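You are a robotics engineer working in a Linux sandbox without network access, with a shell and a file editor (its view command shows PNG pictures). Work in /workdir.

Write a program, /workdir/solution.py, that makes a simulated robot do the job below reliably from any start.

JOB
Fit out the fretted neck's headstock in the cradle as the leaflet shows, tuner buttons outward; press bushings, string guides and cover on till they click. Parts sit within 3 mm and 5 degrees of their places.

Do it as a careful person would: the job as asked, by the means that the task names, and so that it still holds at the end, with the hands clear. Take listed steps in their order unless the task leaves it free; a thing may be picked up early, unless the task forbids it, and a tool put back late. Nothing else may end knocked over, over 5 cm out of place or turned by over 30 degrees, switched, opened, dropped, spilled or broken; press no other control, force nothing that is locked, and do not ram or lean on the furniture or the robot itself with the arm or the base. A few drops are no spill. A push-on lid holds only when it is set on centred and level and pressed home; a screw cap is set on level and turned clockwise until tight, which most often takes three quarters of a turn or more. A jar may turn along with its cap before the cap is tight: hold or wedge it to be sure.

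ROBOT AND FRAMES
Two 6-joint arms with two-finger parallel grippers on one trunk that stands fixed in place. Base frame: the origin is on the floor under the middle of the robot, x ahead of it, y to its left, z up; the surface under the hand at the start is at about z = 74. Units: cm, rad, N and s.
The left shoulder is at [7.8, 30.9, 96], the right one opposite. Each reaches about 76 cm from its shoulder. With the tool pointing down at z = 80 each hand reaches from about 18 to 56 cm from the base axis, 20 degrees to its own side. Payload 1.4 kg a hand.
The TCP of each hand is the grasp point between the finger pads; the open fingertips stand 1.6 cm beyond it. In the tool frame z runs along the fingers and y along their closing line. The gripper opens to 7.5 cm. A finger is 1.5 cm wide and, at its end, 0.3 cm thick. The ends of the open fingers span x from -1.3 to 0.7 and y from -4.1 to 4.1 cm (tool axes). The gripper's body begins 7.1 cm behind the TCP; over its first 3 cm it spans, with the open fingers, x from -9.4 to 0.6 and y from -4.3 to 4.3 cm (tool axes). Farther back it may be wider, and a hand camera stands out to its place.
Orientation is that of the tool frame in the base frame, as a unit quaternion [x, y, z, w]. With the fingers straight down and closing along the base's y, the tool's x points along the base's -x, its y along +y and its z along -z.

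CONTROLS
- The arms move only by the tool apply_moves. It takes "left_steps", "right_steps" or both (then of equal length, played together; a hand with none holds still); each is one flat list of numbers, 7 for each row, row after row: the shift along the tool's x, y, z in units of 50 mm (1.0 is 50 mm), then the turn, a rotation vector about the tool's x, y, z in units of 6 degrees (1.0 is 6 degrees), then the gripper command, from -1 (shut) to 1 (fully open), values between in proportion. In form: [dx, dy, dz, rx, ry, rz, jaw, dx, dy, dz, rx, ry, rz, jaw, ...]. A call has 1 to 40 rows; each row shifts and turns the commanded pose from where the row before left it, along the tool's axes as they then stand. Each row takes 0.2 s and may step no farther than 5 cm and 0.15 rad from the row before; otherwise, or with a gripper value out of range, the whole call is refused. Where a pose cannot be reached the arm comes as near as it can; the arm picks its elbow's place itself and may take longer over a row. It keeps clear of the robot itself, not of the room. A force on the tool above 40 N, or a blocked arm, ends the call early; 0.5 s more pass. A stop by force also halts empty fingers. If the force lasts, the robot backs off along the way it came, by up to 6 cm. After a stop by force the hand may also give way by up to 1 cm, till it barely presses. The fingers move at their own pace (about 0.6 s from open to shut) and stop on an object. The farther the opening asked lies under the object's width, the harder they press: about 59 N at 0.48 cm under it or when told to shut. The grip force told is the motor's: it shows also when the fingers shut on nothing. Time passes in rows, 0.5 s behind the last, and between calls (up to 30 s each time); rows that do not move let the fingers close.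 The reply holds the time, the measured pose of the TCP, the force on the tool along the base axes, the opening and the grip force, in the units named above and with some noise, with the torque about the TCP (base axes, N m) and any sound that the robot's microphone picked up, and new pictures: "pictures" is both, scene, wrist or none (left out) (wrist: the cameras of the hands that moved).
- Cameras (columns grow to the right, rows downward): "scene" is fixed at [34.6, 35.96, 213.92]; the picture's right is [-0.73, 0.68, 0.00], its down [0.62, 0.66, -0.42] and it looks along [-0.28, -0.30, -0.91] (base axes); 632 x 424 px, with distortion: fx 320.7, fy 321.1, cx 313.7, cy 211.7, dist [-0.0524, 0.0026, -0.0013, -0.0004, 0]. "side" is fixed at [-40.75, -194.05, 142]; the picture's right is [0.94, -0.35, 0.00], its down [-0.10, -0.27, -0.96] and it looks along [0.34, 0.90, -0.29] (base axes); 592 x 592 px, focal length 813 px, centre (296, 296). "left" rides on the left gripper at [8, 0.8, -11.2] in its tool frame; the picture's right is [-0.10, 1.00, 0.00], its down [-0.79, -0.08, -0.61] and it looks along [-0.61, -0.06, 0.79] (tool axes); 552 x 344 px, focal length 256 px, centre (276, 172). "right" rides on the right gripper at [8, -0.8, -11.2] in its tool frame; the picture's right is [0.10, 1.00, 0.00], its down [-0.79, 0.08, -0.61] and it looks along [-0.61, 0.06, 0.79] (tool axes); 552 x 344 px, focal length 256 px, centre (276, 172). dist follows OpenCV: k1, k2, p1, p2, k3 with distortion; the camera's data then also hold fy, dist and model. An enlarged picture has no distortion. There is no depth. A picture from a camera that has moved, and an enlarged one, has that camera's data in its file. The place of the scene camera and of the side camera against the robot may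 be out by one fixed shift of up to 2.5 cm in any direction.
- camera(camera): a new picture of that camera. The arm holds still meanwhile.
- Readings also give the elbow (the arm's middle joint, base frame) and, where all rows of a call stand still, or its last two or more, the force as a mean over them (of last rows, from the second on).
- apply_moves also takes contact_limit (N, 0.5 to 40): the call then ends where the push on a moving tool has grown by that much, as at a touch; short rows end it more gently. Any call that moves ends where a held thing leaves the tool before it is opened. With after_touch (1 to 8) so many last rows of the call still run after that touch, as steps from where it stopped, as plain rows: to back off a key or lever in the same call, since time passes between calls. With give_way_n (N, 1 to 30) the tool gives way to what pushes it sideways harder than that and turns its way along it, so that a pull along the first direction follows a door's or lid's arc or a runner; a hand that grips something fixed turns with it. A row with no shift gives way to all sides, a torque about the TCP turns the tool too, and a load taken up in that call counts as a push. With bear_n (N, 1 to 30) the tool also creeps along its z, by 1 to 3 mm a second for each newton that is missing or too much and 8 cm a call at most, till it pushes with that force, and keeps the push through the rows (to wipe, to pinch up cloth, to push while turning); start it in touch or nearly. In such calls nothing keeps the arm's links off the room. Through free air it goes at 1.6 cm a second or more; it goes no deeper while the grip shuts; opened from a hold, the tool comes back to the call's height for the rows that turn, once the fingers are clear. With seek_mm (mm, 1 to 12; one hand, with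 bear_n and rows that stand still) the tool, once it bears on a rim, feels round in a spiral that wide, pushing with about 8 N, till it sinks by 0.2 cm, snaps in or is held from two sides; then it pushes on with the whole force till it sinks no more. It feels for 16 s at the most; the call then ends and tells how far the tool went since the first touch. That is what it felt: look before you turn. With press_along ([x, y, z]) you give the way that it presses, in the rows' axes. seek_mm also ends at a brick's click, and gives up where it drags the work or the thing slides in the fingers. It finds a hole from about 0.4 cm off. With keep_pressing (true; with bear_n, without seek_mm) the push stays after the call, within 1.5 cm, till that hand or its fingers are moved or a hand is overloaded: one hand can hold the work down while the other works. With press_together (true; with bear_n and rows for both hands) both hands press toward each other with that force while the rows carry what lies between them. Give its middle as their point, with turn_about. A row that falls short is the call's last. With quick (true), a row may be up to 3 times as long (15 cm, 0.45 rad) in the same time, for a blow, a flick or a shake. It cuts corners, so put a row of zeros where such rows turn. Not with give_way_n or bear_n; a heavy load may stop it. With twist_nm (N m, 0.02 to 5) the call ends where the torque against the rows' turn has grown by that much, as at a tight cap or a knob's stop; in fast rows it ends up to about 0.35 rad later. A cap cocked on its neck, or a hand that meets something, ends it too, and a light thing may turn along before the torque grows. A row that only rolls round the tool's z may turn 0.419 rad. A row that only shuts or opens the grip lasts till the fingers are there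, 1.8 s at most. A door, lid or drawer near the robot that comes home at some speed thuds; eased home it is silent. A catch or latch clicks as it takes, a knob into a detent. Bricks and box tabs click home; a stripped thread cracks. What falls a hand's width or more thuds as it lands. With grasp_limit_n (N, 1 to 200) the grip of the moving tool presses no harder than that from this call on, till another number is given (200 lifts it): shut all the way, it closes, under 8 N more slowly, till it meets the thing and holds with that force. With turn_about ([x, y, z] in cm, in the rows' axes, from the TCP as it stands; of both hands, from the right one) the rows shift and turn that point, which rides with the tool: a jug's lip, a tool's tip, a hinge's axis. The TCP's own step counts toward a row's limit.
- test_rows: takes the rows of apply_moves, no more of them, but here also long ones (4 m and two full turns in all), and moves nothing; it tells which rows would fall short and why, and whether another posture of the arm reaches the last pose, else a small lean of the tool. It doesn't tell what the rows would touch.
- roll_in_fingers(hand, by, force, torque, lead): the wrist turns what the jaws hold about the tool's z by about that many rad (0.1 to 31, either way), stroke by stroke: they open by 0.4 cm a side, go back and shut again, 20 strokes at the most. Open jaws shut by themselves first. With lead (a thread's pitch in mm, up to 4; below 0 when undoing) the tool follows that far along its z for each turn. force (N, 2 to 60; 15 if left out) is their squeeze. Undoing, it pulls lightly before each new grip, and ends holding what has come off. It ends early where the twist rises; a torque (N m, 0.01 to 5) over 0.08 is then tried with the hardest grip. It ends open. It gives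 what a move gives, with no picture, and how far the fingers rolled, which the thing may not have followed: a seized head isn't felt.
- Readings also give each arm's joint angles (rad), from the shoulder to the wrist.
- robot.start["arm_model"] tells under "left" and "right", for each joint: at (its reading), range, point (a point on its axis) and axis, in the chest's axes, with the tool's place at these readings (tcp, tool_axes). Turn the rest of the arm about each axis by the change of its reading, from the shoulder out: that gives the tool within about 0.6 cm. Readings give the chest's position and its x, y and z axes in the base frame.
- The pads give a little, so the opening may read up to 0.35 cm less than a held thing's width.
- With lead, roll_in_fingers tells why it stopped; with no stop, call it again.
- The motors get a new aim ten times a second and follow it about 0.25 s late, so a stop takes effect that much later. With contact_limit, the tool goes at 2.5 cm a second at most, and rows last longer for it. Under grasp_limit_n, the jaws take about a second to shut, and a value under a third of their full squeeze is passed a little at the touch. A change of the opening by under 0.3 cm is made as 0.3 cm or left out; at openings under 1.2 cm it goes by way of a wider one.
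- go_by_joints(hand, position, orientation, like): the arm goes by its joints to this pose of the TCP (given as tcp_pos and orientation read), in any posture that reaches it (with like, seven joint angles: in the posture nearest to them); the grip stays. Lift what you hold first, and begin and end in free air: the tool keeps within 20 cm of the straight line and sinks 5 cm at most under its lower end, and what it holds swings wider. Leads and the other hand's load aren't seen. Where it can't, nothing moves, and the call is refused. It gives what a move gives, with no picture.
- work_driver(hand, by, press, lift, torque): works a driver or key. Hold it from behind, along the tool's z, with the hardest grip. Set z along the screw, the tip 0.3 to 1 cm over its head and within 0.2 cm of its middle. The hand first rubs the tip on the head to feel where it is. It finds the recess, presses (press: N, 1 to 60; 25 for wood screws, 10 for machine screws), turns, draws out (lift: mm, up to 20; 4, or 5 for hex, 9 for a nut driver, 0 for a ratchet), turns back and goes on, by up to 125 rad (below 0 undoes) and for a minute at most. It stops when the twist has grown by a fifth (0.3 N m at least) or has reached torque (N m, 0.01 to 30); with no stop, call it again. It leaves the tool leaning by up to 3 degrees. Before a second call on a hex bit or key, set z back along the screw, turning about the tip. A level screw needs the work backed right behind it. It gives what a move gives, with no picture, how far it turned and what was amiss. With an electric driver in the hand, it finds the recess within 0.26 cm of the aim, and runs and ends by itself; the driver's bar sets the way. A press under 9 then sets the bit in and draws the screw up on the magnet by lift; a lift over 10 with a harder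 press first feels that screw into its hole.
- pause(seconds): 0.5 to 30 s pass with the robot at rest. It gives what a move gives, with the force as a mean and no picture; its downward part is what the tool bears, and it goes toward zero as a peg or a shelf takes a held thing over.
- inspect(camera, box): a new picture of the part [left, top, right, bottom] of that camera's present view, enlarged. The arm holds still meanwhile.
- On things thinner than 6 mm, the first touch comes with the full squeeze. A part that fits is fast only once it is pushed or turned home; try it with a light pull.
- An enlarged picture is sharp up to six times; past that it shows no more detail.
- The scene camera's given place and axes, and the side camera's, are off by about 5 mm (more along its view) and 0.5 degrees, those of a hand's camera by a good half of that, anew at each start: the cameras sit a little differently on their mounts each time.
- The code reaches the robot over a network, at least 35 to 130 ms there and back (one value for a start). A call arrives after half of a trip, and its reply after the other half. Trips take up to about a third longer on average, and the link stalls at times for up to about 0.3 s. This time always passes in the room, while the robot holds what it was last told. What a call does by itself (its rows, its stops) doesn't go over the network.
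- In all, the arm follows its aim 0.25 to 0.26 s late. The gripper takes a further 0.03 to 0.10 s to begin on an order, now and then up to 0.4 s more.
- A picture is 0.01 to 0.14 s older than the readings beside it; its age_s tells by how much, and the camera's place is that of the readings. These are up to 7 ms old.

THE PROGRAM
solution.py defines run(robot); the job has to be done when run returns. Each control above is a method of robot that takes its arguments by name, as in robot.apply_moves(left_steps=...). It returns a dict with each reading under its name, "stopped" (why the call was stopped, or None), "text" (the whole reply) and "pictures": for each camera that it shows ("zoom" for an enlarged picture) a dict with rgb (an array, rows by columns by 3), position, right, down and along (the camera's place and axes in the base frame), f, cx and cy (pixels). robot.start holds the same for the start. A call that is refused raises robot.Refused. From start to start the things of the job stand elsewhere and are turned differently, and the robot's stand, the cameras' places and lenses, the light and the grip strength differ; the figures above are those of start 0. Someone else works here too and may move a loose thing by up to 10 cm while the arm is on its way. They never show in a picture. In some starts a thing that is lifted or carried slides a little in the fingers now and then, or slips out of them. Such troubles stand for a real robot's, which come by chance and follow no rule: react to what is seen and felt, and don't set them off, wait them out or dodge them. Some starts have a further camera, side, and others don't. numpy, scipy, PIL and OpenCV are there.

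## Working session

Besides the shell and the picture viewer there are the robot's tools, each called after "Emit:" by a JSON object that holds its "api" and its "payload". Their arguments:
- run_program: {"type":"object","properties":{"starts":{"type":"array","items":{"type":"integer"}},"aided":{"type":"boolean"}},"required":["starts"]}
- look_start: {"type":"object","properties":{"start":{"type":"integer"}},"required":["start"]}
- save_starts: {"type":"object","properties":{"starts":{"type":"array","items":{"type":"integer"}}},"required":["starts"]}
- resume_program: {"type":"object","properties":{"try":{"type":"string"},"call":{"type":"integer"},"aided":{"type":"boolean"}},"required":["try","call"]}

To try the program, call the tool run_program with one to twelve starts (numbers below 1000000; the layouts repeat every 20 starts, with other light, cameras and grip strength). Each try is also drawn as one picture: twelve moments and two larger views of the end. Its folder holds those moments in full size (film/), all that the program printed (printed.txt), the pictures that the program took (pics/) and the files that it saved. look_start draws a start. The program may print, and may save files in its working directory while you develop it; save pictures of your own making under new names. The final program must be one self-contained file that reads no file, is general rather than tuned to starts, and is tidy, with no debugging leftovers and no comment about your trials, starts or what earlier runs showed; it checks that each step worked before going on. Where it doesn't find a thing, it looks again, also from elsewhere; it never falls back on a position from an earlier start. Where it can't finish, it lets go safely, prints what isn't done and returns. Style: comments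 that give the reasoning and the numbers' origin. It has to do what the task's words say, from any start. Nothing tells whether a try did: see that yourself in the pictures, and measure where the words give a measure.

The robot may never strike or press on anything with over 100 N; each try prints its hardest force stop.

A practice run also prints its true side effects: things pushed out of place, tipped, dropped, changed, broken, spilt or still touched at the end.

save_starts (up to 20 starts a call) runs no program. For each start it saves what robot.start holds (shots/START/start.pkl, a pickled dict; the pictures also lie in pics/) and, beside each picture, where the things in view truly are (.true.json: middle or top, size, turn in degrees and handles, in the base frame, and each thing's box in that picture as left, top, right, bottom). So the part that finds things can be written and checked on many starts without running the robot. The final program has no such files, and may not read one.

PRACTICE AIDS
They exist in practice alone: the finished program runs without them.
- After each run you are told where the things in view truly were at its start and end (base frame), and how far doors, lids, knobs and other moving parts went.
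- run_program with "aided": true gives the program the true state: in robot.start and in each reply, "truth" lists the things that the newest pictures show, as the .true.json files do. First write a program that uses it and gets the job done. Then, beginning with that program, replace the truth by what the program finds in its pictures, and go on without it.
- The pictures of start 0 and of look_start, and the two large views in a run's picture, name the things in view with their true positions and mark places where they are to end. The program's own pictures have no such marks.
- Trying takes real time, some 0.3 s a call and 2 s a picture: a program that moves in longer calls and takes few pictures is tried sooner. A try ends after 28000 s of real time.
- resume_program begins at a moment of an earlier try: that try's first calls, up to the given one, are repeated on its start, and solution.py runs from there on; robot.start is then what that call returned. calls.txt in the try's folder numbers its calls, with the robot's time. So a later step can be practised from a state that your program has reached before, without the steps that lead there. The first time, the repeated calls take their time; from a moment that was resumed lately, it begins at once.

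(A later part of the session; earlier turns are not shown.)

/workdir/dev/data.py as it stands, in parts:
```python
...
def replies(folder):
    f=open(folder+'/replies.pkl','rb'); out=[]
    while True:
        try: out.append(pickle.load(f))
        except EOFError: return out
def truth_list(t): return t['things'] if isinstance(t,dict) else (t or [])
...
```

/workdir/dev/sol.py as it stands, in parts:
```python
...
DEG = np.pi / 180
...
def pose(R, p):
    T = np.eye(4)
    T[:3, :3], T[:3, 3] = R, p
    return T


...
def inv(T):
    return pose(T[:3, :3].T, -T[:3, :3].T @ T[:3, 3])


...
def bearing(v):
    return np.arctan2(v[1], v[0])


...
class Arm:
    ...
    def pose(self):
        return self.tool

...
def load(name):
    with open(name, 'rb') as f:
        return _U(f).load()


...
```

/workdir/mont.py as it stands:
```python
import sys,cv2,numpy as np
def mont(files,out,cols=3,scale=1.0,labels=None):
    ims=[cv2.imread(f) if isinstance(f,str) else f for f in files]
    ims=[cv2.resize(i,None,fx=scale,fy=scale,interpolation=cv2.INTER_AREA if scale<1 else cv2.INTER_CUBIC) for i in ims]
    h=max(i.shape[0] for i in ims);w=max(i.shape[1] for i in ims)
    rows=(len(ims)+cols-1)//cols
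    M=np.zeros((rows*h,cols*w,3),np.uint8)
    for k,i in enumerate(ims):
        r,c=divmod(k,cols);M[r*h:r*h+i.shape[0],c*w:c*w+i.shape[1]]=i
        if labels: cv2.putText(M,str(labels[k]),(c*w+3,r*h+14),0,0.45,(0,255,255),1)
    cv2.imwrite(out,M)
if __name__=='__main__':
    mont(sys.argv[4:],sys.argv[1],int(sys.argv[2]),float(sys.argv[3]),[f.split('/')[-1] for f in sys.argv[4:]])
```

```bash
cd /workdir && sed -n 315,412p runs/026_start1001/log.txt | cut -c1-260
```

```text
[c508 p212 cpu89] take_in [49.1  7.4 74.8] TAKEN cover w19.7 s0.76 tilt177 lev1 shown0.95
[c508 p212 cpu89] CHECKPOINT 508 time None
[c508 p212 cpu89] PLAN machine head [46.1 11.6 74.9] left cost 19.1 hold 0 yaw -55 pitch 45 open 1.1 STOPOVER [38.4 10.1 74.1]
[c509 p212 cpu89]   grip left 1.10 -> 1.10
[c512 p213 cpu90]   confirm [46.24 11.48 74.93] in tool [1.81 0.68 5.77] TRUTH machine head [47.0, 13.8, 75.0] yaw 93.0 tilt 90
[c514 p213 cpu90]     move left [44.49 13.17 77.88] lean45 miss [ 0.11 -0.02  0.08] in 2
[c515 p214 cpu90]   confirm [46.22 11.5  74.93] in tool [0.48 0.38 3.8 ] TRUTH machine head [47.0, 13.8, 75.0] yaw 93.0 tilt 90
[c516 p214 cpu90]     move left [44.47 13.19 75.79] lean45 miss [-0.12  0.01 -0.11] in 1
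[c517 p215 cpu91]   confirm [46.2  11.51 74.95] in tool [-1.23  0.54  2.28] TRUTH machine head [47.0, 13.8, 75.0] yaw 93.0 tilt 90
[c518 p215 cpu91]   grip left 0.00 -> 0.43
[c519 p215 cpu91]     move left [44.34 13.21 77.19] lean45 miss [0.08 0.01 0.08] in 1
[c520 p216 cpu91]   held [ 0.31 -0.01  0.82] tilt 91.0
[c525 p217 cpu91]       failed machine head left s0.08 n109 z1.3
[c525 p217 cpu91] SETBACK the machine head is not in the fingers as it was [38.788  9.782 76.71 ]
[c527 p217 cpu91]     rejoin left centre [-2.  4.  2. -7. -6.  2.] lag [ -4.  17.  -3. -17. -32.   3.]
[c529 p217 cpu91]     rejoin left centre [  0.   3.   0. -10. -13.   0.] lag [ -2.  12.  21. -41. -54.   2.]
[c531 p217 cpu91]     rejoin left centre [0. 0. 0. 0. 0. 0.] lag [ -0.   7.   9. -24. -76.   1.]
[c532 p217 cpu91] HALT something holds the left arm back
[c532 p217 cpu91] RECOVER [None]
[c534 p217 cpu91]     move left [38.6   9.73 81.82] lean43 miss [-0.04 -0.01  0.04] in 1
[c539 p217 cpu92]     rejoin left centre [-0.  4.  2. 10. -6.  1.] lag [  4.  15.  12.  37. -25.   7.]
[c541 p217 cpu92]     rejoin left centre [0. 3. 3. 9. 0. 0.] lag [ 2. 14. 13. 34.  2.  2.]
[c543 p217 cpu92]     rejoin left centre [0. 3. 3. 8. 0. 0.] lag [ 1. 14. 13. 34.  1.  2.]
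[c545 p217 cpu92]     rejoin left centre [0. 4. 3. 9. 0. 0.] lag [ 1. 14. 12. 35.  1.  2.]
[c547 p217 cpu92]     rejoin left centre [0. 0. 0. 0. 0. 0.] lag [ 2. 22. 17. 63.  2.  2.]
[c548 p217 cpu92] HALT something holds the left arm back
[c549 p217 cpu92] RECOVER [None, None]
[c555 p217 cpu92]     move left [ 35.95 -17.82  82.53] lean48 miss [-0.15  0.33 -0.63] in 1
[c557 p217 cpu92]     rejoin left centre [-1.  4.  3. 10.  4. -1.] lag [-5. 15. 12. 39. 15. -4.]
[c559 p217 cpu92]     rejoin left centre [ 0.  4.  0. 10.  4.  0.] lag [-5. 14. 12. 39. 14. -4.]
[c561 p217 cpu92]     rejoin left centre [ 0.  4.  0. 10.  4.  0.] lag [-4. 14. 12. 40. 14. -3.]
[c563 p217 cpu92]     rejoin left centre [0. 0. 0. 0. 0. 0.] lag [-7. 23. 19. 65. 23. -5.]
[c564 p217 cpu92] HALT something holds the left arm back
[c565 p217 cpu92] RECOVER [None, None, None]
[c567 p217 cpu92]     move left [ 35.77 -10.66  82.49] lean48 miss [-0.22  0.22 -0.46] in 1
[c569 p217 cpu93]     rejoin left centre [-1.  5.  2.  9.  6. -1.] lag [-5. 22.  8. 37. 25. -5.]
[c571 p217 cpu93]     rejoin left centre [ 0.  4.  0. 13.  6.  0.] lag [-5. 16.  8. 52. 25. -3.]
[c573 p217 cpu93]     rejoin left centre [ 0.  3.  0. 14.  6.  0.] lag [-3. 14.  8. 57. 25. -3.]
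[c575 p217 cpu93]     rejoin left centre [0. 0. 0. 0. 0. 0.] lag [-4. 19. 13. 96. 40. -5.]
[c576 p217 cpu93] HALT something holds the left arm back
[c577 p217 cpu93] RECOVER [None, None, None, None]
[c579 p217 cpu93]     move left [37.92  9.79 82.35] lean49 miss [-0.04  0.03  0.1 ] in 1
[c584 p217 cpu93]     rejoin left centre [ 0. 13. 11. 13.  0. -0.] lag [ -2.  27.  19.  35. -13.  -1.]
[c586 p217 cpu93]     rejoin left centre [ 0.  8.  4. 10. -4.  0.] lag [  0.  30.  15.  40. -15.  -0.]
[c588 p217 cpu93]     rejoin left centre [0. 0. 0. 0. 0. 0.] lag [ -2.  39.  19.  71. -26.  -0.]
[c589 p217 cpu93] HALT something holds the left arm back
[c590 p217 cpu93] RECOVER [None, None, None, None, None]
[c592 p217 cpu93]     move left [ 35.37 -11.81  82.53] lean48 miss [ 0.   -0.06  0.25] in 1
[c594 p217 cpu93]     rejoin left centre [  0.   3.   5.   5. -10.   1.] lag [  1.  12.  19.  22. -40.   3.]
[c596 p217 cpu93]     rejoin left centre [  0.   0.   5.   6. -10.   0.] lag [ -0.  12.  18.  24. -40.   1.]
[c598 p217 cpu93]     rejoin left centre [  0.   0.   4.   8. -10.   0.] lag [  0.  12.  16.  30. -40.   0.]
[c600 p217 cpu93]     rejoin left centre [0. 0. 0. 0. 0. 0.] lag [  1.  19.  24.  52. -65.   1.]
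[c601 p217 cpu93] HALT something holds the left arm back
[c602 p217 cpu93] RECOVER [None, None, None, None, None, None]
[c604 p217 cpu93]     move left [ 35.47 -18.9   82.57] lean48 miss [-0.    0.1  -0.18] in 1
[c606 p217 cpu93]     rejoin left centre [-1.  8.  1.  9.  2. -2.] lag [-4. 32.  5. 36. 10. -6.]
[c608 p217 cpu93]     rejoin left centre [0. 0. 0. 0. 0. 0.] lag [ -5.  17.   6.  65. -13.  -5.]
[c609 p217 cpu93] HALT something holds the left arm back
[c610 p217 cpu93] RECOVER [None, None, None, None, None, None, None]
[c612 p217 cpu93]     move left [37.72  8.16 82.39] lean49 miss [ 0.22 -0.19  0.59] in 1
[c615 p217 cpu94]     rejoin left centre [ 3.  4.  8. -8. 11. -3.] lag [ 12.  16.  34. -31.  46. -14.]
[c617 p217 cpu94]     rejoin left centre [ 3.  4.  6. -3. 14. -3.] lag [ 12.  17.  23. -14.  54. -11.]
[c619 p217 cpu94]     rejoin left centre [ 3.  4.  5.  0. 15.  0.] lag [12. 17. 20. -8. 60. -6.]
[c621 p217 cpu94]     rejoin left centre [0. 0. 0. 0. 0. 0.] lag [16. 28. 28. -3. 99. -4.]
[c622 p217 cpu94] HALT something holds the left arm back
[c623 p217 cpu94] RECOVER [None, None, None, None, None, None, None, None]
[c625 p217 cpu94]     move left [39.56 11.59 82.37] lean48 miss [ 0.17 -0.1   0.46] in 1
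[c628 p217 cpu94]     rejoin left centre [-1. 10. -0. -9. -8.  2.] lag [ -3.  41.  -2. -35. -32.   9.]
[c630 p217 cpu94]     rejoin left centre [  0.   6.   0.  -9. -14.   0.] lag [ -3.  22.  17. -35. -55.   7.]
[c632 p217 cpu94]     rejoin left centre [  0.   5.   3.  -7. -15.   0.] lag [ -2.  21.  13. -28. -61.   7.]
[c634 p217 cpu94]     rejoin left centre [0. 0. 0. 0. 0. 0.] lag [  -5.   33.   18.  -24. -102.    9.]
[c635 p217 cpu94] HALT something holds the left arm back
[c636 p217 cpu94] RECOVER [None, None, None, None, None, None, None, None, None]
[c638 p217 cpu94]     move left [38.24  8.21 82.36] lean49 miss [ 0.1  -0.18  0.43] in 1
[c640 p217 cpu94] DROP machine head [38.8  3.1 79.9]
[c641 p217 cpu94]   grip left 1.23 -> 1.22
[c642 p217 cpu94]   grip left 0.00 -> 0.00
[c642 p217 cpu94] HALT the held thing left the tool
[c643 p217 cpu94] RECOVER [None, None, None, None, None, None, None, None, None, None]
[c645 p217 cpu94]     move left [37.02  1.37 83.63] lean47 miss [ 0.13 -0.24  0.49] in 1
[c649 p218 cpu94]   follow_up neck [43.13 -1.65 74.  ]
[c652 p219 cpu94]   follow_up block [58.65 24.7  73.99]
[c652 p219 cpu94] REVIEW machine head
[c658 p221 cpu95]   sound machine head [-3.8 -2.4] 0.24 xy [ 0. -0.] h 0.000 tilt 0.0 turn 0.0 sd [0.1   0.1   0.12  1.99  1.99  2.985] TRUTH machine head [54.1, 3.1, 77.9] yaw 90.0 tilt 0
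[c658 p221 cpu95]   sound machine head [ 0.  -2.4] 0.26 xy [0. 0.] h 0.000 tilt 0.0 turn 0.0 sd [0.1   0.1   0.12  1.99  1.99  2.985] TRUTH machine head [61.4, 10.6, 77.9] yaw -91.0 tilt 0
[c658 p221 cpu95]   sound machine head [ 3.8 -2.4] 0.77 xy [0.089 0.024] h -0.002 tilt 0.9 turn 0.9 sd [0.03  0.037 0.038 0.787 0.838 0.839] TRUTH machine head [61.4, 10.6, 77.9] yaw -91.0 tilt 0
[c658 p221 cpu95]       failed machine head right s0.51 n110 z10.5
[c658 p221 cpu95]   sound machine head [-3.8  2.4] 0.79 xy [-0.08   0.091] h 0.012 tilt 0.4 turn 0.2 sd [0.056 0.058 0.086 1.004 1.005 0.952] TRUTH machine head [54.1, 3.1, 77.9] yaw 90.0 tilt 0
[c658 p221 cpu96]       failed machine head right s0.26 n75 z0.7
[c658 p221 cpu96]   sound machine head [0.  2.4] 0.72 xy [-0.034  0.034] h 0.071 tilt 1.2 turn 3.5 sd [0.036 0.046 0.075 0.932 0.885 0.929] TRUTH machine head [53.2, 6.7, 77.4] yaw -24.0 tilt 89
[c658 p221 cpu96]       failed machine head right s0.64 n94 z7.9
[c658 p221 cpu96]   sound machine head [3.8 2.4] 0.75 xy [0.072 0.042] h 0.003 tilt 0.3 turn 1.5 sd [0.036 0.062 0.093 1.047 0.976 0.921] TRUTH machine head [54.2, 10.7, 77.9] yaw 89.0 tilt 0
[c658 p221 cpu96]   seats --DDDD-----------
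[c662 p223 cpu97] take_in [40.7  4.  76.2] TAKEN machine head w19.0 s0.82 tilt0 lev1 shown1.00
[c662 p223 cpu97] CHECKPOINT 662 time None
[c662 p223 cpu98] PLAN machine head [41.2  4.3 76.2] left cost 6.8 hold 0 yaw 270 pitch 0 open 1.6 STOPOVER [38.6 10.4 74. ]
[c663 p223 cpu98]   grip left 1.60 -> 1.61
[c668 p224 cpu99]   confirm [41.16  4.27 76.16] in tool [-0.28 -0.3   7.48] TRUTH machine head [41.4, 5.0, 77.3] yaw 98.0 tilt 0
```

```bash
cd /workdir && sed -n 688,722p runs/026_start1001/log.txt | cut -c1-300; cat dev/hooks2.py
```

```text
[c1078 p361 cpu151]   sound machine head [0.  2.4] 0.77 xy [-0.03   0.019] h 0.014 tilt 0.5 turn 0.7 sd [0.029 0.027 0.032 0.703 0.75  0.672] TRUTH machine head [54.2, 6.8, 77.9] yaw 91.0 tilt 0
[c1078 p361 cpu152]   sound machine head [3.8 2.4] 0.74 xy [0.031 0.062] h 0.028 tilt 0.5 turn 1.5 sd [0.026 0.027 0.034 0.706 0.759 0.804] TRUTH machine head [54.2, 10.7, 77.9] yaw 89.0 tilt 0
[c1078 p361 cpu152]   seats DDDDDD-----------
[c1078 p361 cpu152] CHECKPOINT 1078 time None
[c1078 p361 cpu152] PLAN neck [ 43.9 -27.5  75.4] right cost 6.3 hold 0 yaw -270 pitch 5 open 5.8 seat [0.  0.  3.1]
[c1079 p361 cpu152]   grip right 5.80 -> 5.83
[c1085 p363 cpu152] SETBACK the neck is not where it was [ 43.924 -27.451  75.388]
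[c1085 p363 cpu152] RECOVER [array([ 43.924, -27.451,  75.388])]
[c1088 p363 cpu152]     move right [ 42.24 -27.25  84.63] lean16 miss [0.12 0.02 0.17] in 1
[c1091 p364 cpu152]   follow_up neck [43.95 -1.16 74.06]
[c1094 p365 cpu152]   follow_up block [59.   25.37 73.99]
[c1094 p365 cpu152] REVIEW neck
[c1094 p365 cpu152]   seats DDDDDD-----------
[c1094 p365 cpu152] REVIEW machine head
[c1100 p367 cpu153]   sound machine head [-3.8 -2.4] 0.78 xy [-0.113  0.018] h 0.024 tilt 0.9 turn 0.1 sd [0.029 0.034 0.035 0.738 0.785 0.806] TRUTH machine head [61.3, 3.0, 77.9] yaw -90.0 tilt 0
[c1100 p367 cpu153]   sound machine head [ 0.  -2.4] 0.78 xy [-0.029 -0.01 ] h 0.003 tilt 0.7 turn 0.1 sd [0.026 0.031 0.034 0.704 0.733 0.793] TRUTH machine head [61.4, 6.8, 77.9] yaw -90.0 tilt 0
[c1100 p367 cpu153]   sound machine head [ 3.8 -2.4] 0.79 xy [-0.01   0.042] h 0.049 tilt 1.0 turn 0.9 sd [0.026 0.032 0.035 0.714 0.743 0.809] TRUTH machine head [61.4, 10.6, 77.9] yaw -91.0 tilt 0
[c1100 p367 cpu153]   sound machine head [-3.8  2.4] 0.76 xy [0.021 0.017] h 0.004 tilt 0.5 turn 4.3 sd [0.029 0.027 0.031 0.686 0.744 0.673] TRUTH machine head [54.2, 2.9, 77.9] yaw 95.0 tilt 0
[c1100 p367 cpu153]   sound machine head [0.  2.4] 0.76 xy [-0.027  0.027] h 0.006 tilt 0.3 turn 0.9 sd [0.029 0.027 0.032 0.692 0.745 0.665] TRUTH machine head [54.2, 6.8, 77.9] yaw 91.0 tilt 0
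[c1100 p367 cpu153]   sound machine head [3.8 2.4] 0.75 xy [0.053 0.079] h 0.017 tilt 0.5 turn 1.4 sd [0.028 0.028 0.034 0.735 0.794 0.74 ] TRUTH machine head [54.2, 10.7, 77.9] yaw 89.0 tilt 0
[c1100 p367 cpu153]   seats DDDDDD-----------
[c1104 p369 cpu154] take_in [ 61.9 -42.7  76.8] refused string guide w2.5 s0.26 tilt90 lev1 shown1.00
[c1105 p370 cpu154] take_in [ 59.4 -47.8  76.8] refused bushing w3.4 s0.49 tilt66 lev0 shown0.21
[c1106 p371 cpu155] take_in [ 54.6 -43.2  76.8] refused bushing w2.3 s0.24 tilt89 lev1 shown0.94
[c1107 p372 cpu155] take_in [ 54.9 -48.2  76.8] refused bushing w0.2 s0.05 tilt90 lev1 shown0.23
[c1108 p373 cpu155] take_in [ 58.  -44.3  76.8] refused bushing w2.7 s0.20 tilt89 lev1 shown0.44
[c1109 p374 cpu155] take_in [ 58.8 -42.3  76.8] refused bushing w2.3 s0.28 tilt69 lev1 shown0.98
[c1110 p375 cpu156] take_in [ 52.6 -47.5  76.8] refused bushing w4.2 s0.30 tilt91 lev1 shown0.85
[c1110 p375 cpu156] CHECKPOINT 1110 time None
[c1110 p375 cpu156] PLAN neck [ 44.  -27.5  75.4] right cost 6.5 hold 0 yaw -90 pitch 5 open 5.8 seat [0.  0.  3.1]
[c1111 p375 cpu156]   grip right 5.80 -> 5.83
[c1117 p377 cpu156] SETBACK the neck is not where it was [ 43.991 -27.46   75.391]
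[c1117 p377 cpu156] RECOVER [array([ 43.991, -27.46 ,  75.391])]
[c1120 p377 cpu156]     move right [ 42.6  -27.75  84.9 ] lean16 miss [0.15 0.02 0.16] in 1
[c1122 p377 cpu156]     rejoin left centre [ -0. -13.  13. -11.   1.   1.] lag [  0. -15.  16. -13.   1.   3.]


# ======================================================================= handling hooks
def wrap(cls, name, before=None, after=None):
    inner = getattr(cls, name)

    def outer(self, *a, **k):
        if before:
            before(self, *a, **k)
        r = inner(self, *a, **k)
        if after:
            after(r, self, *a, **k)
        return r
    setattr(cls, name, outer)


def tool_text(T):
    return '%s lean%.0f' % (T[:3, 3].round(2), np.arccos(-T[2, 2]) / DEG)


def miss_text(seat, part):
    T = inv(seat.pose) @ part.pose
    s, h, t, u = seat.miss(part)
    A = adjoint(inv(part.pose)) @ (part.sensitivity() - seat.base.sensitivity())
    sd = np.sqrt(np.diag(A @ part.belief.P @ A.T))
    return 'xy %s h %.3f tilt %.1f turn %.1f sd %s' % ((seat.pose[:3, :3] @ T[:3, 3])[:2].round(3), h, t / DEG, u / DEG, (sd * [1, 1, 1, 57, 57, 57]).round(3))


def truth_near(point, name=None):
    t = DEV.get('reply', {}).get('truth')
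    t = t['things'] if isinstance(t, dict) else (t or [])
    t = [x for x in t if name is None or name in x['name']]
    if not t:
        return ''
    x = min(t, key=lambda x: norm(np.array(x['centre']) - point))
    return 'TRUTH %s %s yaw %s tilt %s' % (x['name'], x['centre'], x.get('yaw'), x.get('tilt'))


wrap(Planner, 'plan', after=lambda w, s, *a: log('PLAN', w.part.kind.name, w.part.place.round(1), w.arm.side, 'cost %.1f hold %d yaw %.0f pitch %.0f open %.1f' % (
    w.cost, w.part.kind.holds.index(w.hold) if w.hold in w.part.kind.holds else -1, w.yaw / DEG, w.pitch / DEG, w.opening), 'seat' if w.goal[0] else 'STOPOVER', w.goal[1][:3, 3].round(1)))
wrap(Survey, 'confirm', after=lambda r, s, arm, part, closely=False: log('  confirm', part.place.round(2), 'in tool', apply(inv(arm.tool), part.place).round(2), truth_near(part.place)))
wrap(Arm, 'grip', after=lambda r, s, o, **k: log('  grip', s.side, '%.2f -> %.2f' % (o, s.width)))
wrap(Hands, 'check_held', after=lambda r, s, arm, views=(): not views and log('  held', apply(arm.held.T, arm.held.hold.point).round(2), 'tilt %.1f' % (angle(arm.held.pose[:3, 2], UP) / DEG)))
wrap(Hands, 'observe', after=lambda r, s, w, seat: log('  observe' if r else '  observe ONE-EYED', miss_text(seat, w.held), truth_near(w.held.place)))
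wrap(Survey, 'sound', after=lambda r, s, seat, part, views: log('  sound', seat.kind.name, seat.T[:2, 3].round(1), '%.2f' % r, miss_text(seat, part), truth_near(part.place)))
wrap(Job, 'review', before=lambda s, kind: log('REVIEW', kind and kind.name), after=lambda r, s, kind: log('  seats', ''.join('D' if x.done else 'w' if x.part else '-' for x in s.seats)))
wrap(Survey, 'follow_up', after=lambda r, s, t: log('  follow_up', t.kind.name, t.pose[:3, 3].round(2)))
wrap(Halt, '__init__', before=lambda s, *a: log('HALT', *a))
_measure = Scene.measure


def measure_hook(self, view, thing):
    r = _measure(self, view, thing)
    if r is False:
        f = self.fit(view, thing)
        note(view, 'FAILED %s s%.2f n%d z%.1f' % (thing.kind.name, f.support, f.count, f.surprise))
        if view is DEV['view'] and DEV['img'] is not None:
            draw(DEV['img'], view, f.shape, f.T, f.screens, (255, 0, 0), 5)
        if thing.holder:
            log('      failed', thing.kind.name, view.arm.side, 's%.2f n%d z%.1f' % (f.support, f.count, f.surprise))
    return r


Scene.measure = measure_hook
wrap(Hands, 'watch', after=lambda r, s, w, *a, **k: log('  watch from', s.scene.other(w).camera[:3, 3].round(1), 'worker eye', w.camera[:3, 3].round(1), tool_text(w.tool)))
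wrap(Hands, 'let_go', before=lambda s, arm, base=None: log('  let go'))
wrap(Hands, 'press', before=lambda s, seat, f: log('PRESS', seat.kind.name), after=lambda r, s, seat, f: log('  pressed', r.side, seat.clicked))
wrap(Hands, 'insert', before=lambda s, arm, seat, goal: log('INSERT', seat.kind.name, seat.T[:3, 3].round(1)))
wrap(Job, 'check', after=lambda r, s, seat: log('CHECK', seat.kind.name, 'done' if seat.done else 'not yet'))
wrap(Hands, 'follow_slide', before=lambda s, part, views: DEV.update(T=part.T), after=lambda r, s, part, views: part.T is not DEV['T'] and log('  SLIDE', (untwist(part.T @ inv(DEV['T'])) * [1, 1, 1, 57, 57, 57]).round(2), 'support %.2f' % s.scene.support(views, part)))
wrap(Arm, 'rejoin', before=lambda s: log('    rejoin', s.side, 'centre', (s.centre * 1000).round(), 'lag', ((s.aim - s.q) * 1000).round()), after=lambda r, s: s.lost and log('    REFUSED rejoin'))
wrap(Job, 'recover', before=lambda s, kind: log('RECOVER', s.doubts))
wrap(Setback, '__init__', before=lambda s, *a: log('SETBACK', *a))


def q_before(s, *a, **k):
    DEV['q'], DEV['tool'], DEV['c0'] = s.q.copy(), s.tool.copy(), DEV['calls']


def moved(s):
    return 'got %s tcp %s in %d' % (((s.q - DEV['q']) * 1000).round(1), (s.tool[:3, 3] - DEV['tool'][:3, 3]).round(3), DEV['calls'] - DEV['c0'])


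def creep_before(s, wanted, *a):
    q_before(s)
    DEV['want'] = wanted()


wrap(Arm, 'creep', creep_before, lambda r, s, wanted, *a: r and log('    creep', (DEV['want'] * 1000).round(1), moved(s), 'left', (wanted() * 1000).round(1)))
wrap(Arm, 'push', q_before, lambda r, s, change, force, point, wiggle=0: log('    push', force, wiggle, (change * 1000).round(1), moved(s)))
wrap(Arm, 'bear', q_before, lambda r, s, force, point: log('    bear', force, moved(s), 'F', s.reply[s.side + '_contact_force'], 'clicks', s.clicks))
wrap(Arm, 'move', q_before, lambda r, s, T, *a, **k: log('    move', s.side, tool_text(T), 'miss', (s.tool[:3, 3] - T[:3, 3]).round(2), 'in', DEV['calls'] - DEV['c0']))


_pressing = Planner.pressing


def pressing_hook(self, part, point, *a):
    DEV['top'] = point - part.pose[:3, 3], part
    return _pressing(self, part, point, *a)


Planner.pressing = pressing_hook
wrap(Arm, 'bear', before=lambda s, force, point: log('    off', (apply(s.tool, point) - DEV['top'][1].pose[:3, 3] - DEV['top'][0]).round(2)))


def checkpoint(job, *a):
    flush_overlay()
    if os.path.isdir('snap'):
        os.makedirs('ck', exist_ok=True)
        dump(job, 'ck/%04d.pkl' % DEV['calls'])
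        log('CHECKPOINT', DEV['calls'], 'time', DEV.get('reply', {}).get('time_s'))


wrap(Job, 'advance', before=checkpoint)


# ---- test only: in starts from 1000 on, my own fingers open in mid-carry, to exercise the recovery
START = int(os.getcwd().split('start')[-1]) if re.search(r'start\d+$', os.getcwd()) else 0
if START >= 1000:
    _rng, _follow = np.random.default_rng(START), Arm.follow

    def follow_drop(self, path, pace=1.0, free=True):
        if self.held and self.held.kind is not NECK and DEV.get('drops', 0) < 5 and len(path) > 3 and pace == 0.7 and free and _rng.random() < 0.12:
            DEV['drops'] = DEV.get('drops', 0) + 1
            _follow(self, path[:_rng.integers(2, len(path) + 1)], pace, free)
            log('DROP', self.held.kind.name, self.held.place.round(1))
            self.grip(self.width + 0.8)
            self.grip(0)
            raise Halt('the held thing left the tool')
        return _follow(self, path, pace, free)
    Arm.follow = follow_drop
```

```bash
cd /workdir && ls runs/026_start1001/ov | sed -n 358,366p; python3 mont.py v/a.png 3 0.8 runs/026_start1001/ov/36[1-4].jpg runs/026_start1001/ov/37[67].jpg
```

```text
358.jpg
359.jpg
360.jpg
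361.jpg
362.jpg
363.jpg
364.jpg
365.jpg
366.jpg
```

View /workdir/v/a.png

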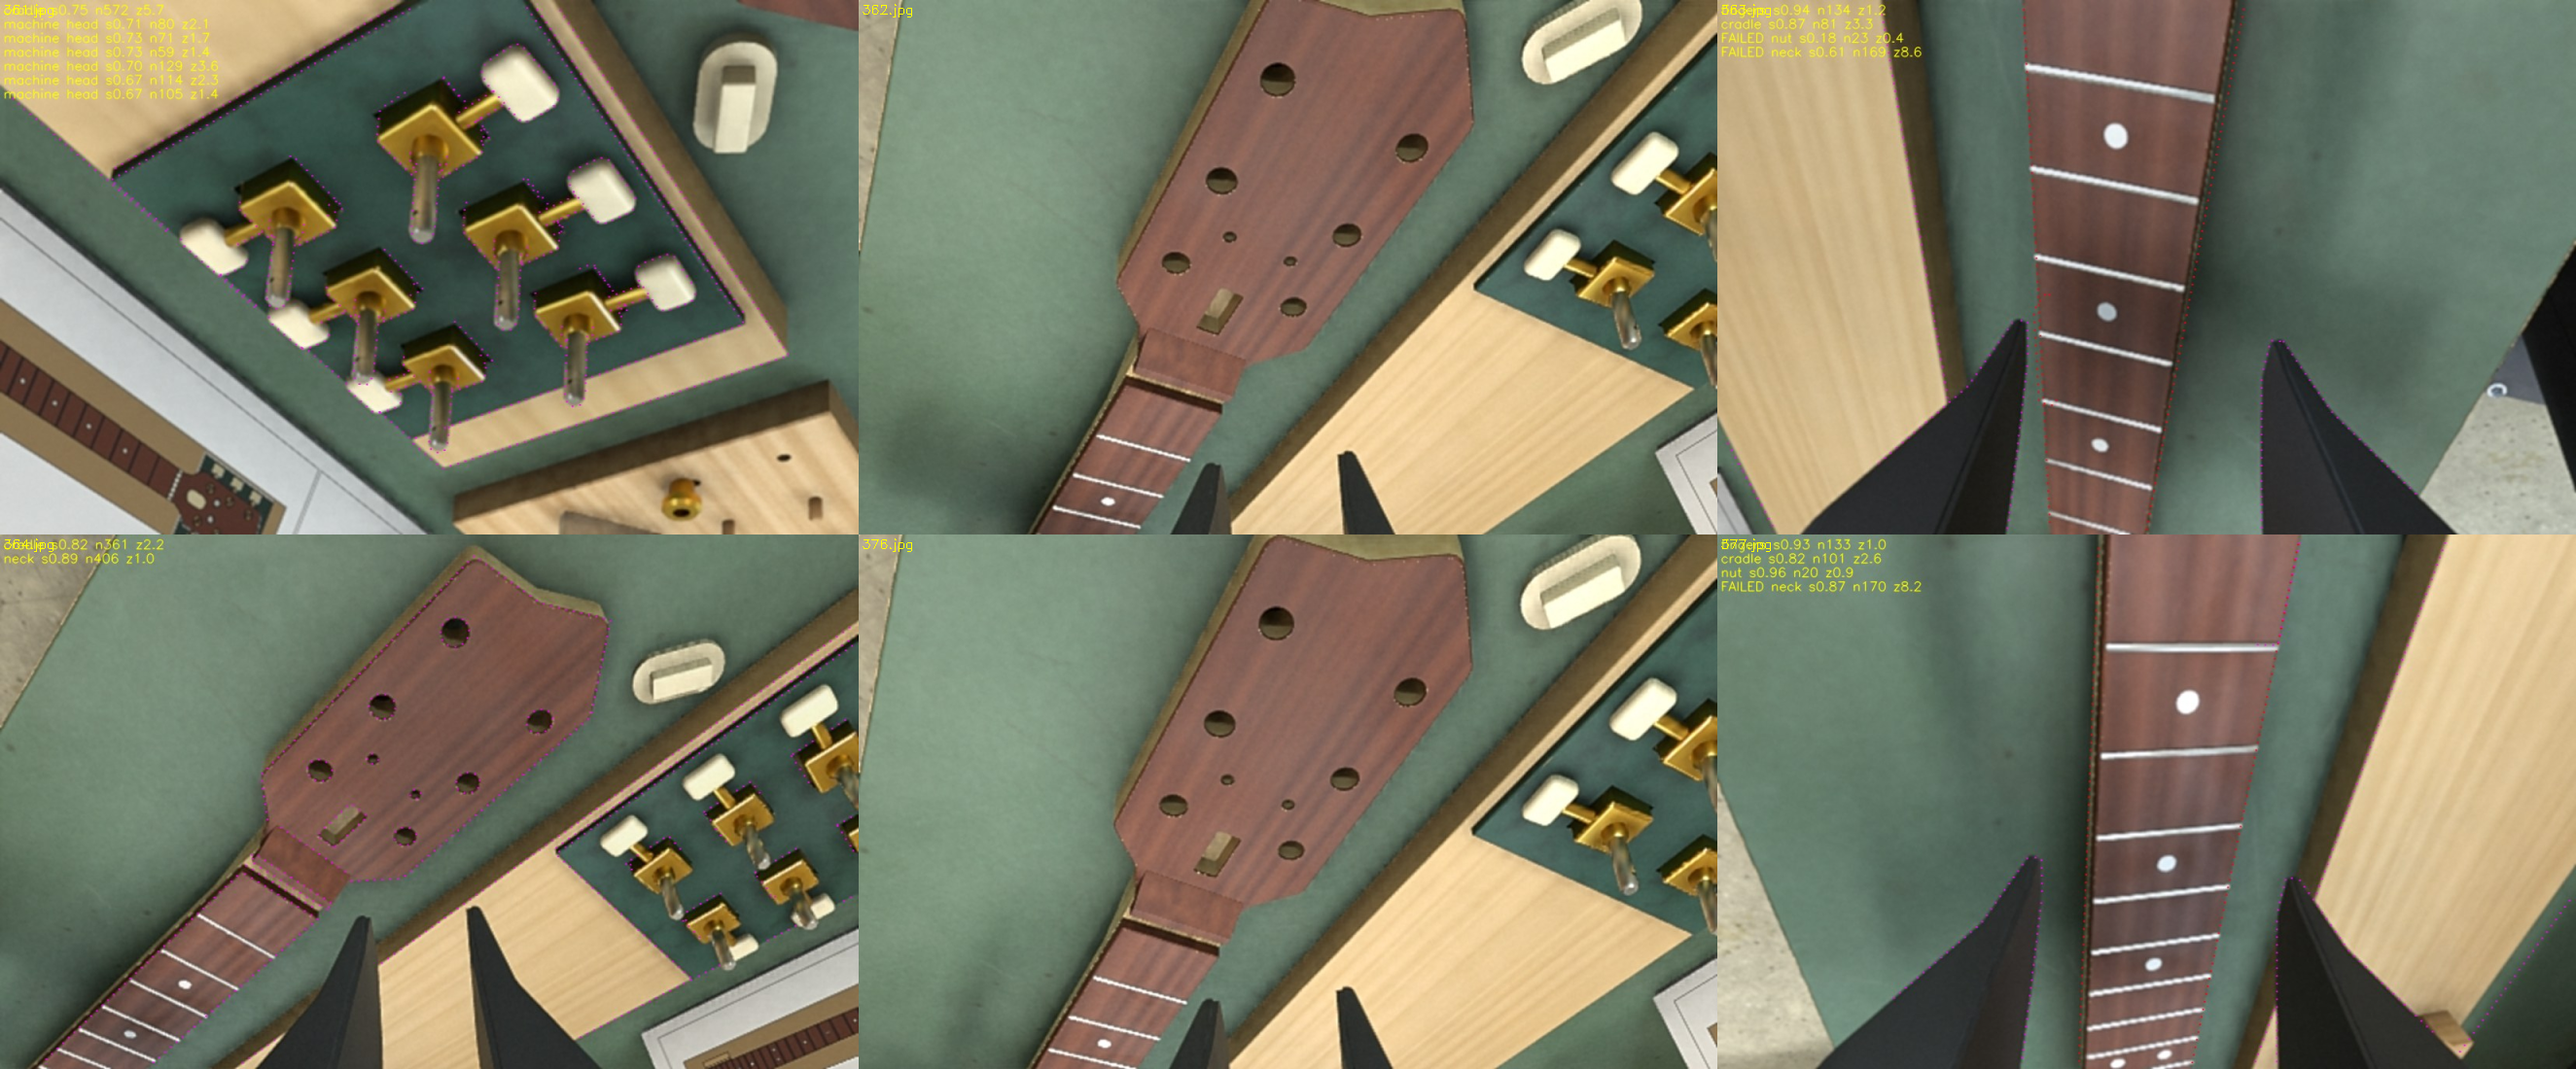

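```bash
cd /workdir/dev && cat data.py && cat > /tmp/t.py <<'E'
from data import *
import glob
R=replies('../runs/026_start1001')
last={}
for c,n,a,r in R:
    for t in truth_list(r):
        if any(k in t['name'] for k in ('cradle','neck','block')):
            key=t['name']; v=(tuple(t['centre']),t.get('yaw'))
            if last.get(key)!=v:
                print(c,key,v); last[key]=v
for f in sorted(glob.glob('../runs/026_start1001/ck/*.pkl')):
    J=load(f); s=J.scene
    if s.cradle:
        P=s.belief.P
        print(f[-8:-4], s.cradle.T[:3,3].round(2), round(bearing(s.cradle.T[:,0])/DEG,2), 'neck', s.neck.pose[:3,3].round(2), round(bearing(s.neck.pose[:,0])/DEG,2), (np.sqrt(np.diag(P[s.neck.slot,s.neck.slot]))*[1,1,1,57,57,57]).round(3), 'rel', (inv(s.cradle.T)@s.neck.pose)[:3,3].round(2))
E
python3 - < /tmp/t.py
```

```text
import sys; sys.path.insert(0,'/workdir'); sys.path.insert(0,'/workdir/dev')
from sol import *
import glob, json
KN={'machine head':TUNER,'tuner bushing':BUSHING,'string guide':GUIDE,'truss rod cover':COVER,'slotted bone nut':NUT,'fretted neck':NECK,'neck cradle':CRADLE,'bushing block':BLOCK}
def replies(folder):
    f=open(folder+'/replies.pkl','rb'); out=[]
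    while True:
        try: out.append(pickle.load(f))
        except EOFError: return out
def truth_list(t): return t['things'] if isinstance(t,dict) else (t or [])
def merged(folder,s):
    T={}
    for r in replies(folder):
        for t in truth_list(r[3].get('truth')): T[(t['name'],tuple(np.round(np.array(t['centre'][:2]))))]=t
    for j in glob.glob('/workdir/shots/%d/pics/*.true.json'%(s%20)):
        for t in json.load(open(j))['things']: T.setdefault((t['name'],tuple(np.round(np.array(t['centre'][:2])))),t)
    out=[]
    for t in T.values():
        if t['name'] in KN and not any(o['name']==t['name'] and norm(np.subtract(o['centre'],t['centre']))<0.5 for o in out): out.append(t)
    return out
def tpose(t):
    k=KN[t['name']]; x,y,z=t['centre']; yaw=t['yaw']*DEG; base=74.0 if t['foot_top_z'][0]<74.7 else 75.35
    if k is TUNER: return at(x,y,base,yaw)@at(0,-1.2,0)
    if k is NECK: return at(x,y,74,yaw+np.pi)@at(24.26,0,0)
    if k is CRADLE: return at(x,y,74,yaw+np.pi)@at(24.8,0,0)
    if k is BLOCK: return at(x,y,74,yaw+np.pi)
    if t['tilt']>10: return None
    return at(x,y,base,yaw)
def union(items):
    so=[];cr=[]
    for sh,T in items:
        so+=[Solid(apply(T,s.corners),s.finish) for s in sh.solids]
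        if len(sh.creases): cr.append(apply(T,sh.corners[sh.creases]))
    return Shape(so,cr)
if __name__=='__main__':
    for folder in sys.argv[1:]:
        s=int(folder.split('start')[1]); tr=merged(folder,s)
        last=load(sorted(glob.glob(folder+'/snap/*.pkl'))[-1])['scene']
        if not any(t['name']=='neck cradle' for t in tr):
            x,y=last.cradle.T[:2,3]; tr.append(dict(name='neck cradle',centre=[42.8+5*round((x-42.8)/5),-23+5*round((y-1.8)/5),76.2],yaw=-90,tilt=0,foot_top_z=[74,78]))
        if not any(t['name']=='bushing block' for t in tr):
            B=tpose([t for t in tr if t['name']=='neck cradle'][0])@inv(last.cradle.T)@last.block.T
            tr.append(dict(name='bushing block',centre=[*B[:2,3].round(2),75.1],yaw=bearing(B[:,0])/DEG-180,tilt=0,foot_top_z=[74,78]))
        cr=[t for t in tr if t['name']=='neck cradle']; bl=[t for t in tr if t['name']=='bushing block']
        print(s,len(tr),{k.name:sum(KN[t['name']] is k for t in tr) for k in KIT},[t['centre'] for t in cr+bl],[(t['name'][:7],t['tilt']) for t in tr if t['tilt']>5])
        W=union([(KN[t['name']].shape,tpose(t)) for t in tr if tpose(t) is not None]); out=[]
        for f in sorted(glob.glob(folder+'/snap/*.pkl'))[4:]:
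            d=load(f); v=View(d['picture']); arm=v.arm=d['arm']; S=d['scene']
            C=arm.camera
            if S.cradle and cr: C=tpose(cr[0])@inv(S.cradle.T)@C
            scr=[(sh,inv(arm.camera)@T,0.15) for sh,T in arm.fingers()]+[(GRIPPER,inv(arm.camera)@arm.tool,0)]
            A=adjoint(C); k=3 if int(f[-7:-4])<8 else 1
            fit=Fit(v,W,inv(C),(A*(k*np.array([.4,.4,.4,.012,.012,.012]))**2)@A.T,scr)
            fit=Fit(v,W,fit.T,(A*(np.array([.05,.05,.3,.001,.001,.005]))**2)@A.T,scr) if fit.count else fit
            out.append(dict(file=f,C=inv(fit.T),support=fit.support,count=fit.count))
        print('   ',' '.join('%.2f'%o['support'] for o in out))
        pickle.dump(dict(truth=tr,pics=out),open(folder+'/label.pkl','wb'))Traceback (most recent call last):
  File "<stdin>", line 6, in <module>
  File "/workdir/dev/data.py", line 10, in truth_list
    def truth_list(t): return t['things'] if isinstance(t,dict) else (t or [])
                              ~^^^^^^^^^^
KeyError: 'things'
```

```bash
cd /workdir && grep -nE "PLAN|SETBACK|HALT|DROP" runs/026_start1004/log.txt | cut -c1-200 | sed -n 8,60p
```

```text
155:[c273 p104 cpu34] PLAN machine head [47.6 24.2 74.8] left cost 2.6 hold 0 yaw 270 pitch 35 open 1.6 seat [0.  2.4 2. ]
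188:[c348 p125 cpu38] PLAN machine head [41.6 23.8 74.8] left cost 2.9 hold 0 yaw 300 pitch 35 open 1.6 seat [ 0.  -2.4  2. ]
215:[c386 p140 cpu41] PLAN machine head [36.9 12.7 75. ] right cost 19.6 hold 0 yaw 61 pitch 20 open 1.6 STOPOVER [40.1  4.7 75. ]
235:[c428 p146 cpu43] PLAN machine head [38.9  4.5 75. ] right cost 13.8 hold 0 yaw -200 pitch -35 open 1.6 seat [-3.8  2.4  2. ]
247:[c447 p151 cpu44] SETBACK the machine head cannot be set down as it is held
268:[c474 p156 cpu47] PLAN machine head [39.1 12.7 75. ] right cost 14.9 hold 0 yaw -200 pitch -35 open 1.6 seat [-3.8  2.4  2. ]
296:[c538 p177 cpu52] PLAN machine head [36.8 17.  74.8] left cost 6.9 hold 0 yaw 45 pitch 0 open 1.6 STOPOVER [38.6  4.3 74. ]
314:[c562 p182 cpu53] PLAN machine head [38.9  4.7 74.8] right cost 2.7 hold 0 yaw 60 pitch 35 open 1.6 seat [-3.8 -2.4  2. ]
364:[c654 p213 cpu58] PLAN neck [ 43.9 -32.7  75.4] right cost 6.3 hold 0 yaw -269 pitch 5 open 5.8 seat [0.  0.  3.1]
434:[c762 p252 cpu65] PLAN bushing [44.   5.9 74.8] right cost 1.4 hold 0 yaw 45 pitch 35 open 2.5 seat [-3.8  2.4  0.6]
481:[c842 p277 cpu69] PLAN bushing [62.8 30.8 74.8] left cost 1.4 hold 0 yaw 0 pitch 30 open 2.5 seat [3.8 2.4 0.6]
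494:[c868 p282 cpu70] DROP bushing [61.  24.  81.8]
497:[c870 p282 cpu70] HALT the held thing left the tool
509:[c885 p287 cpu72] PLAN bushing [59.2 33.9 74.8] left cost 1.6 hold 0 yaw 0 pitch 35 open 2.5 seat [3.8 2.4 0.6]
567:[c998 p321 cpu76] PLAN bushing [50.6 29.8 74.8] left cost 1.7 hold 0 yaw 0 pitch 35 open 2.5 seat [0.  2.4 0.6]
618:[c1085 p349 cpu80] PLAN bushing [67.2 17.5 76.2] left cost 3.9 hold 0 yaw 0 pitch 35 open 2.5 seat [ 3.8 -2.4  0.6]
671:[c1179 p380 cpu85] PLAN bushing [51.3 16.5 74.7] left cost 10.9 hold 0 yaw 0 pitch 25 open 2.5 STOPOVER [42.5 -8.2 74.4]
690:[c1212 p386 cpu86] PLAN bushing [42.2 -7.4 74.7] right cost 3.2 hold 0 yaw -240 pitch -30 open 2.5 seat [-3.8 -2.4  0.6]
742:[c1322 p421 cpu90] PLAN bushing [57.9 22.1 76. ] left cost 15.3 hold 1 yaw -73 pitch 25 open 2.2 STOPOVER [38.7 12.8 74.4]
744:[c1326 p422 cpu91] SETBACK the bushing is not where it was [57.851 22.074 76.04 ]
754:[c1346 p429 cpu92] PLAN bushing [57.7 22.  76.1] left cost 4.6 hold 0 yaw 60 pitch 35 open 2.5 seat [ 0.  -2.4  0.6]
756:[c1350 p430 cpu93] SETBACK the bushing is not where it was [57.735 21.993 76.143]
766:[c1370 p437 cpu95] PLAN bushing [57.8 22.  76.1] left cost 5.6 hold 0 yaw 315 pitch 40 open 2.5 seat [ 0.  -2.4  0.6]
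768:[c1374 p438 cpu95] SETBACK the bushing is not where it was [57.763 21.974 76.144]
779:[c1395 p446 cpu97] PLAN bushing [57.8 22.  76.1] left cost 7.2 hold 0 yaw 330 pitch 40 open 2.5 seat [ 0.  -2.4  0.6]
783:[c1401 p448 cpu98] SETBACK the bushing is not where it was [57.816 22.037 76.137]
792:[c1417 p453 cpu99] PLAN bushing [57.8 22.  76. ] left cost 21.4 hold 1 yaw -41 pitch 35 open 2.2 STOPOVER [39.2 14.3 74.4]
794:[c1421 p454 cpu100] SETBACK the bushing is not where it was [57.794 21.953 76.04 ]
803:[c1437 p459 cpu102] PLAN bushing [57.9 22.  76. ] left cost 23.2 hold 1 yaw -50 pitch 45 open 2.2 STOPOVER [39.2 14.3 74.4]
805:[c1441 p460 cpu102] SETBACK the bushing is not where it was [57.872 21.971 76.02 ]
815:[c1461 p467 cpu104] PLAN bushing [57.7 22.  76.1] left cost 7.5 hold 0 yaw 45 pitch 35 open 2.5 seat [ 0.  -2.4  0.6]
817:[c1465 p468 cpu104] SETBACK the bushing is not where it was [57.738 21.981 76.143]
827:[c1485 p475 cpu106] PLAN bushing [57.7 22.  76.1] left cost 6.4 hold 0 yaw 270 pitch 35 open 2.5 seat [ 0.  -2.4  0.6]
831:[c1494 p477 cpu106] SETBACK the bushing is not where it was [57.852 21.985 76.127]
843:[c1519 p487 cpu110] PLAN bushing [57.8 22.1 76. ] left cost 15.5 hold 0 yaw 51 pitch 30 open 2.5 STOPOVER [39.6 14.  74.4]
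847:[c1525 p489 cpu110] SETBACK the bushing is not where it was [57.866 22.185 76.045]
857:[c1545 p496 cpu113] PLAN bushing [57.7 22.  76.1] left cost 8.1 hold 0 yaw 105 pitch -15 open 2.5 STOPOVER [39.  13.5 74. ]
862:[c1552 p498 cpu114] SETBACK the bushing is not where it was [57.835 22.049 76.149]
872:[c1572 p505 cpu117] PLAN bushing [57.7 22.  76.1] left cost 9.5 hold 0 yaw 345 pitch 40 open 2.5 seat [ 0.  -2.4  0.6]
876:[c1580 p507 cpu118] SETBACK the bushing is not where it was [57.855 22.063 76.148]
886:[c1600 p514 cpu121] PLAN bushing [57.7 22.  76.1] left cost 9.8 hold 0 yaw 285 pitch 40 open 2.5 seat [ 0.  -2.4  0.6]
890:[c1607 p516 cpu122] SETBACK the bushing is not where it was [57.819 22.024 76.133]
901:[c1631 p525 cpu125] PLAN bushing [57.9 22.1 76. ] left cost 18.2 hold 1 yaw 108 pitch -15 open 2.2 STOPOVER [39.2 14.3 74.4]
903:[c1635 p526 cpu125] SETBACK the bushing is not where it was [57.897 22.142 76.039]
913:[c1655 p533 cpu128] PLAN bushing [57.7 22.  76.1] left cost 10.6 hold 0 yaw 315 pitch 15 open 2.5 STOPOVER [43.6  0.  74. ]
923:[c1668 p537 cpu131] SETBACK no clear way for the left arm
937:[c1688 p541 cpu133] PLAN bushing [39.1 13.5 74.8] left cost 2.7 hold 0 yaw 330 pitch 35 open 2.5 seat [ 0.  -2.4  0.6]
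939:[c1692 p542 cpu133] SETBACK the bushing is not where it was [39.122 13.527 74.823]
949:[c1709 p548 cpu138] PLAN bushing [39.3 13.4 74.4] right cost 82.6 hold 0 yaw 105 pitch 45 open 2.0 STOPOVER [42.9  0.5 74.9]
971:[c1749 p557 cpu141] PLAN bushing [43.6  0.7 74.7] right cost 7.6 hold 0 yaw 141 pitch 0 open 2.5 STOPOVER [42.8 -7.2 74.4]
990:[c1776 p563 cpu141] PLAN bushing [42.  -7.4 74.7] left cost 3.1 hold 0 yaw -160 pitch -35 open 2.5 seat [ 0.  -2.4  0.6]
1039:[c1868 p591 cpu146] HALT the left arm: stopped in row 8 (left hand): the arm was blocked (hand on something outside); the commanded pose is now the measured one
1049:[c1872 p593 cpu148] PLAN string guide [54.9 30.5 74.6] left cost 8.5 hold 0 yaw -9 pitch 25 open 2.2 STOPOVER [39.6 14.5 74.2]
```

```bash
cd /workdir/dev && sed -i 's/truth_list(r):/truth_list(r.get("truth")):/' /tmp/t.py && python3 - < /tmp/t.py; cd ..; python3 mont.py v/a.png 4 0.6 runs/026_start1004/ov/{422,428,429,430,438,447,448,454,477,489,497,498}.jpg
```

```text
1 fretted neck ((44.5, -25.0, 75.3), -89.0)
641 fretted neck ((44.5, -25.0, 75.2), -89.0)
673 fretted neck ((44.5, -25.0, 75.3), -89.0)
0162 [56.33  5.65 74.  ] 87.28 neck [43.19 -1.32 73.98] 89.4 [0.149 0.119 0.023 0.048 0.047 0.221] rel [-7.59 12.79 -0.04]
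0210 [56.37  5.51 74.  ] 87.37 neck [43.21 -1.48 73.98] 89.35 [0.145 0.117 0.023 0.048 0.047 0.216] rel [-7.58 12.83 -0.04]
0255 [56.41  5.56 73.99] 87.52 neck [43.27 -1.46 73.97] 89.5 [0.14  0.112 0.023 0.048 0.047 0.208] rel [-7.57 12.82 -0.05]
0313 [56.7   5.37 74.  ] 88.22 neck [43.35 -1.54 73.97] 89.59 [0.134 0.108 0.023 0.048 0.047 0.201] rel [-7.32 13.13 -0.07]
0364 [56.61  5.37 73.99] 88.18 neck [42.84 -1.72 74.01] 88.78 [0.13  0.108 0.025 0.048 0.047 0.207] rel [-7.52 13.54 -0.  ]
0406 [56.8   5.5  73.99] 88.43 neck [42.9  -1.68 74.03] 88.94 [0.129 0.106 0.02  0.048 0.046 0.201] rel [-7.55e+00  1.37e+01  1.00e-02]
0461 [56.94  5.55 73.99] 88.95 neck [42.98 -1.61 74.02] 89.08 [0.128 0.103 0.02  0.048 0.046 0.197] rel [-7.420e+00  1.383e+01  1.000e-02]
0508 [56.89  5.55 73.98] 88.79 neck [43.18 -1.66 74.01] 89.31 [0.13  0.104 0.024 0.048 0.047 0.201] rel [-7.500e+00  1.355e+01  1.000e-02]
0662 [56.84  5.57 73.97] 88.82 neck [43.13 -1.65 74.  ] 89.36 [0.127 0.101 0.017 0.046 0.045 0.187] rel [-7.500e+00  1.355e+01  1.000e-02]
0686 [56.82  5.56 73.97] 88.78 neck [43.11 -1.63 74.  ] 89.26 [0.126 0.1   0.016 0.046 0.045 0.185] rel [-7.480e+00  1.355e+01  1.000e-02]
0731 [56.95  5.65 73.97] 88.7 neck [43.14 -1.62 74.  ] 89.3 [0.119 0.096 0.016 0.045 0.044 0.18 ] rel [-7.580e+00  1.364e+01  1.000e-02]
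0771 [57.    5.64 73.97] 88.83 neck [43.5  -1.5  74.01] 89.14 [0.119 0.095 0.023 0.049 0.049 0.178] rel [-7.42 13.36  0.02]
0818 [57.13  5.89 73.99] 89.08 neck [43.94 -1.38 73.94] 90.34 [0.116 0.096 0.027 0.049 0.049 0.273] rel [-7.49 13.07 -0.06]
0852 [57.35  5.98 73.98] 89.45 neck [43.78 -1.31 74.01] 89.99 [0.101 0.083 0.017 0.048 0.042 0.153] rel [-7.43 13.49  0.03]
0901 [57.34  5.97 73.97] 89.52 neck [43.77 -1.31 74.01] 89.99 [0.1   0.083 0.017 0.048 0.042 0.152] rel [-7.4  13.51  0.03]
0941 [57.47  6.15 73.96] 89.75 neck [43.87 -1.14 74.04] 90.15 [0.098 0.081 0.015 0.048 0.042 0.15 ] rel [-7.35 13.57  0.07]
0963 [57.47  6.14 73.97] 89.79 neck [43.88 -1.16 74.04] 90.22 [0.095 0.078 0.015 0.048 0.041 0.145] rel [-7.35 13.57  0.07]
1023 [57.56  6.26 73.96] 90.19 neck [43.88 -1.16 74.03] 90.13 [0.09  0.075 0.014 0.046 0.039 0.139] rel [-7.37 13.7   0.05]
1078 [57.57  6.23 73.97] 90.05 neck [43.88 -1.15 74.02] 90.09 [0.09  0.075 0.013 0.045 0.039 0.137] rel [-7.37 13.7   0.05]
1110 [57.55  6.24 73.96] 89.96 neck [43.95 -1.16 74.06] 90.09 [0. 0. 0. 0. 0. 0.] rel [-7.4  13.59  0.08]
1142 [57.54  6.25 73.96] 89.9 neck [43.92 -1.13 74.03] 90.1 [0. 0. 0. 0. 0. 0.] rel [-7.41 13.61  0.07]
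1175 [57.54  6.26 73.96] 89.84 neck [43.91 -1.11 74.02] 90.1 [0. 0. 0. 0. 0. 0.] rel [-7.41 13.6   0.05]
1207 [57.54  6.27 73.96] 89.79 neck [43.9  -1.09 74.02] 90.1 [0. 0. 0. 0. 0. 0.] rel [-7.41 13.61  0.06]
1239 [57.54  6.27 73.96] 89.76 neck [43.9  -1.08 74.02] 90.1 [0. 0. 0. 0. 0. 0.] rel [-7.41 13.61  0.06]
```

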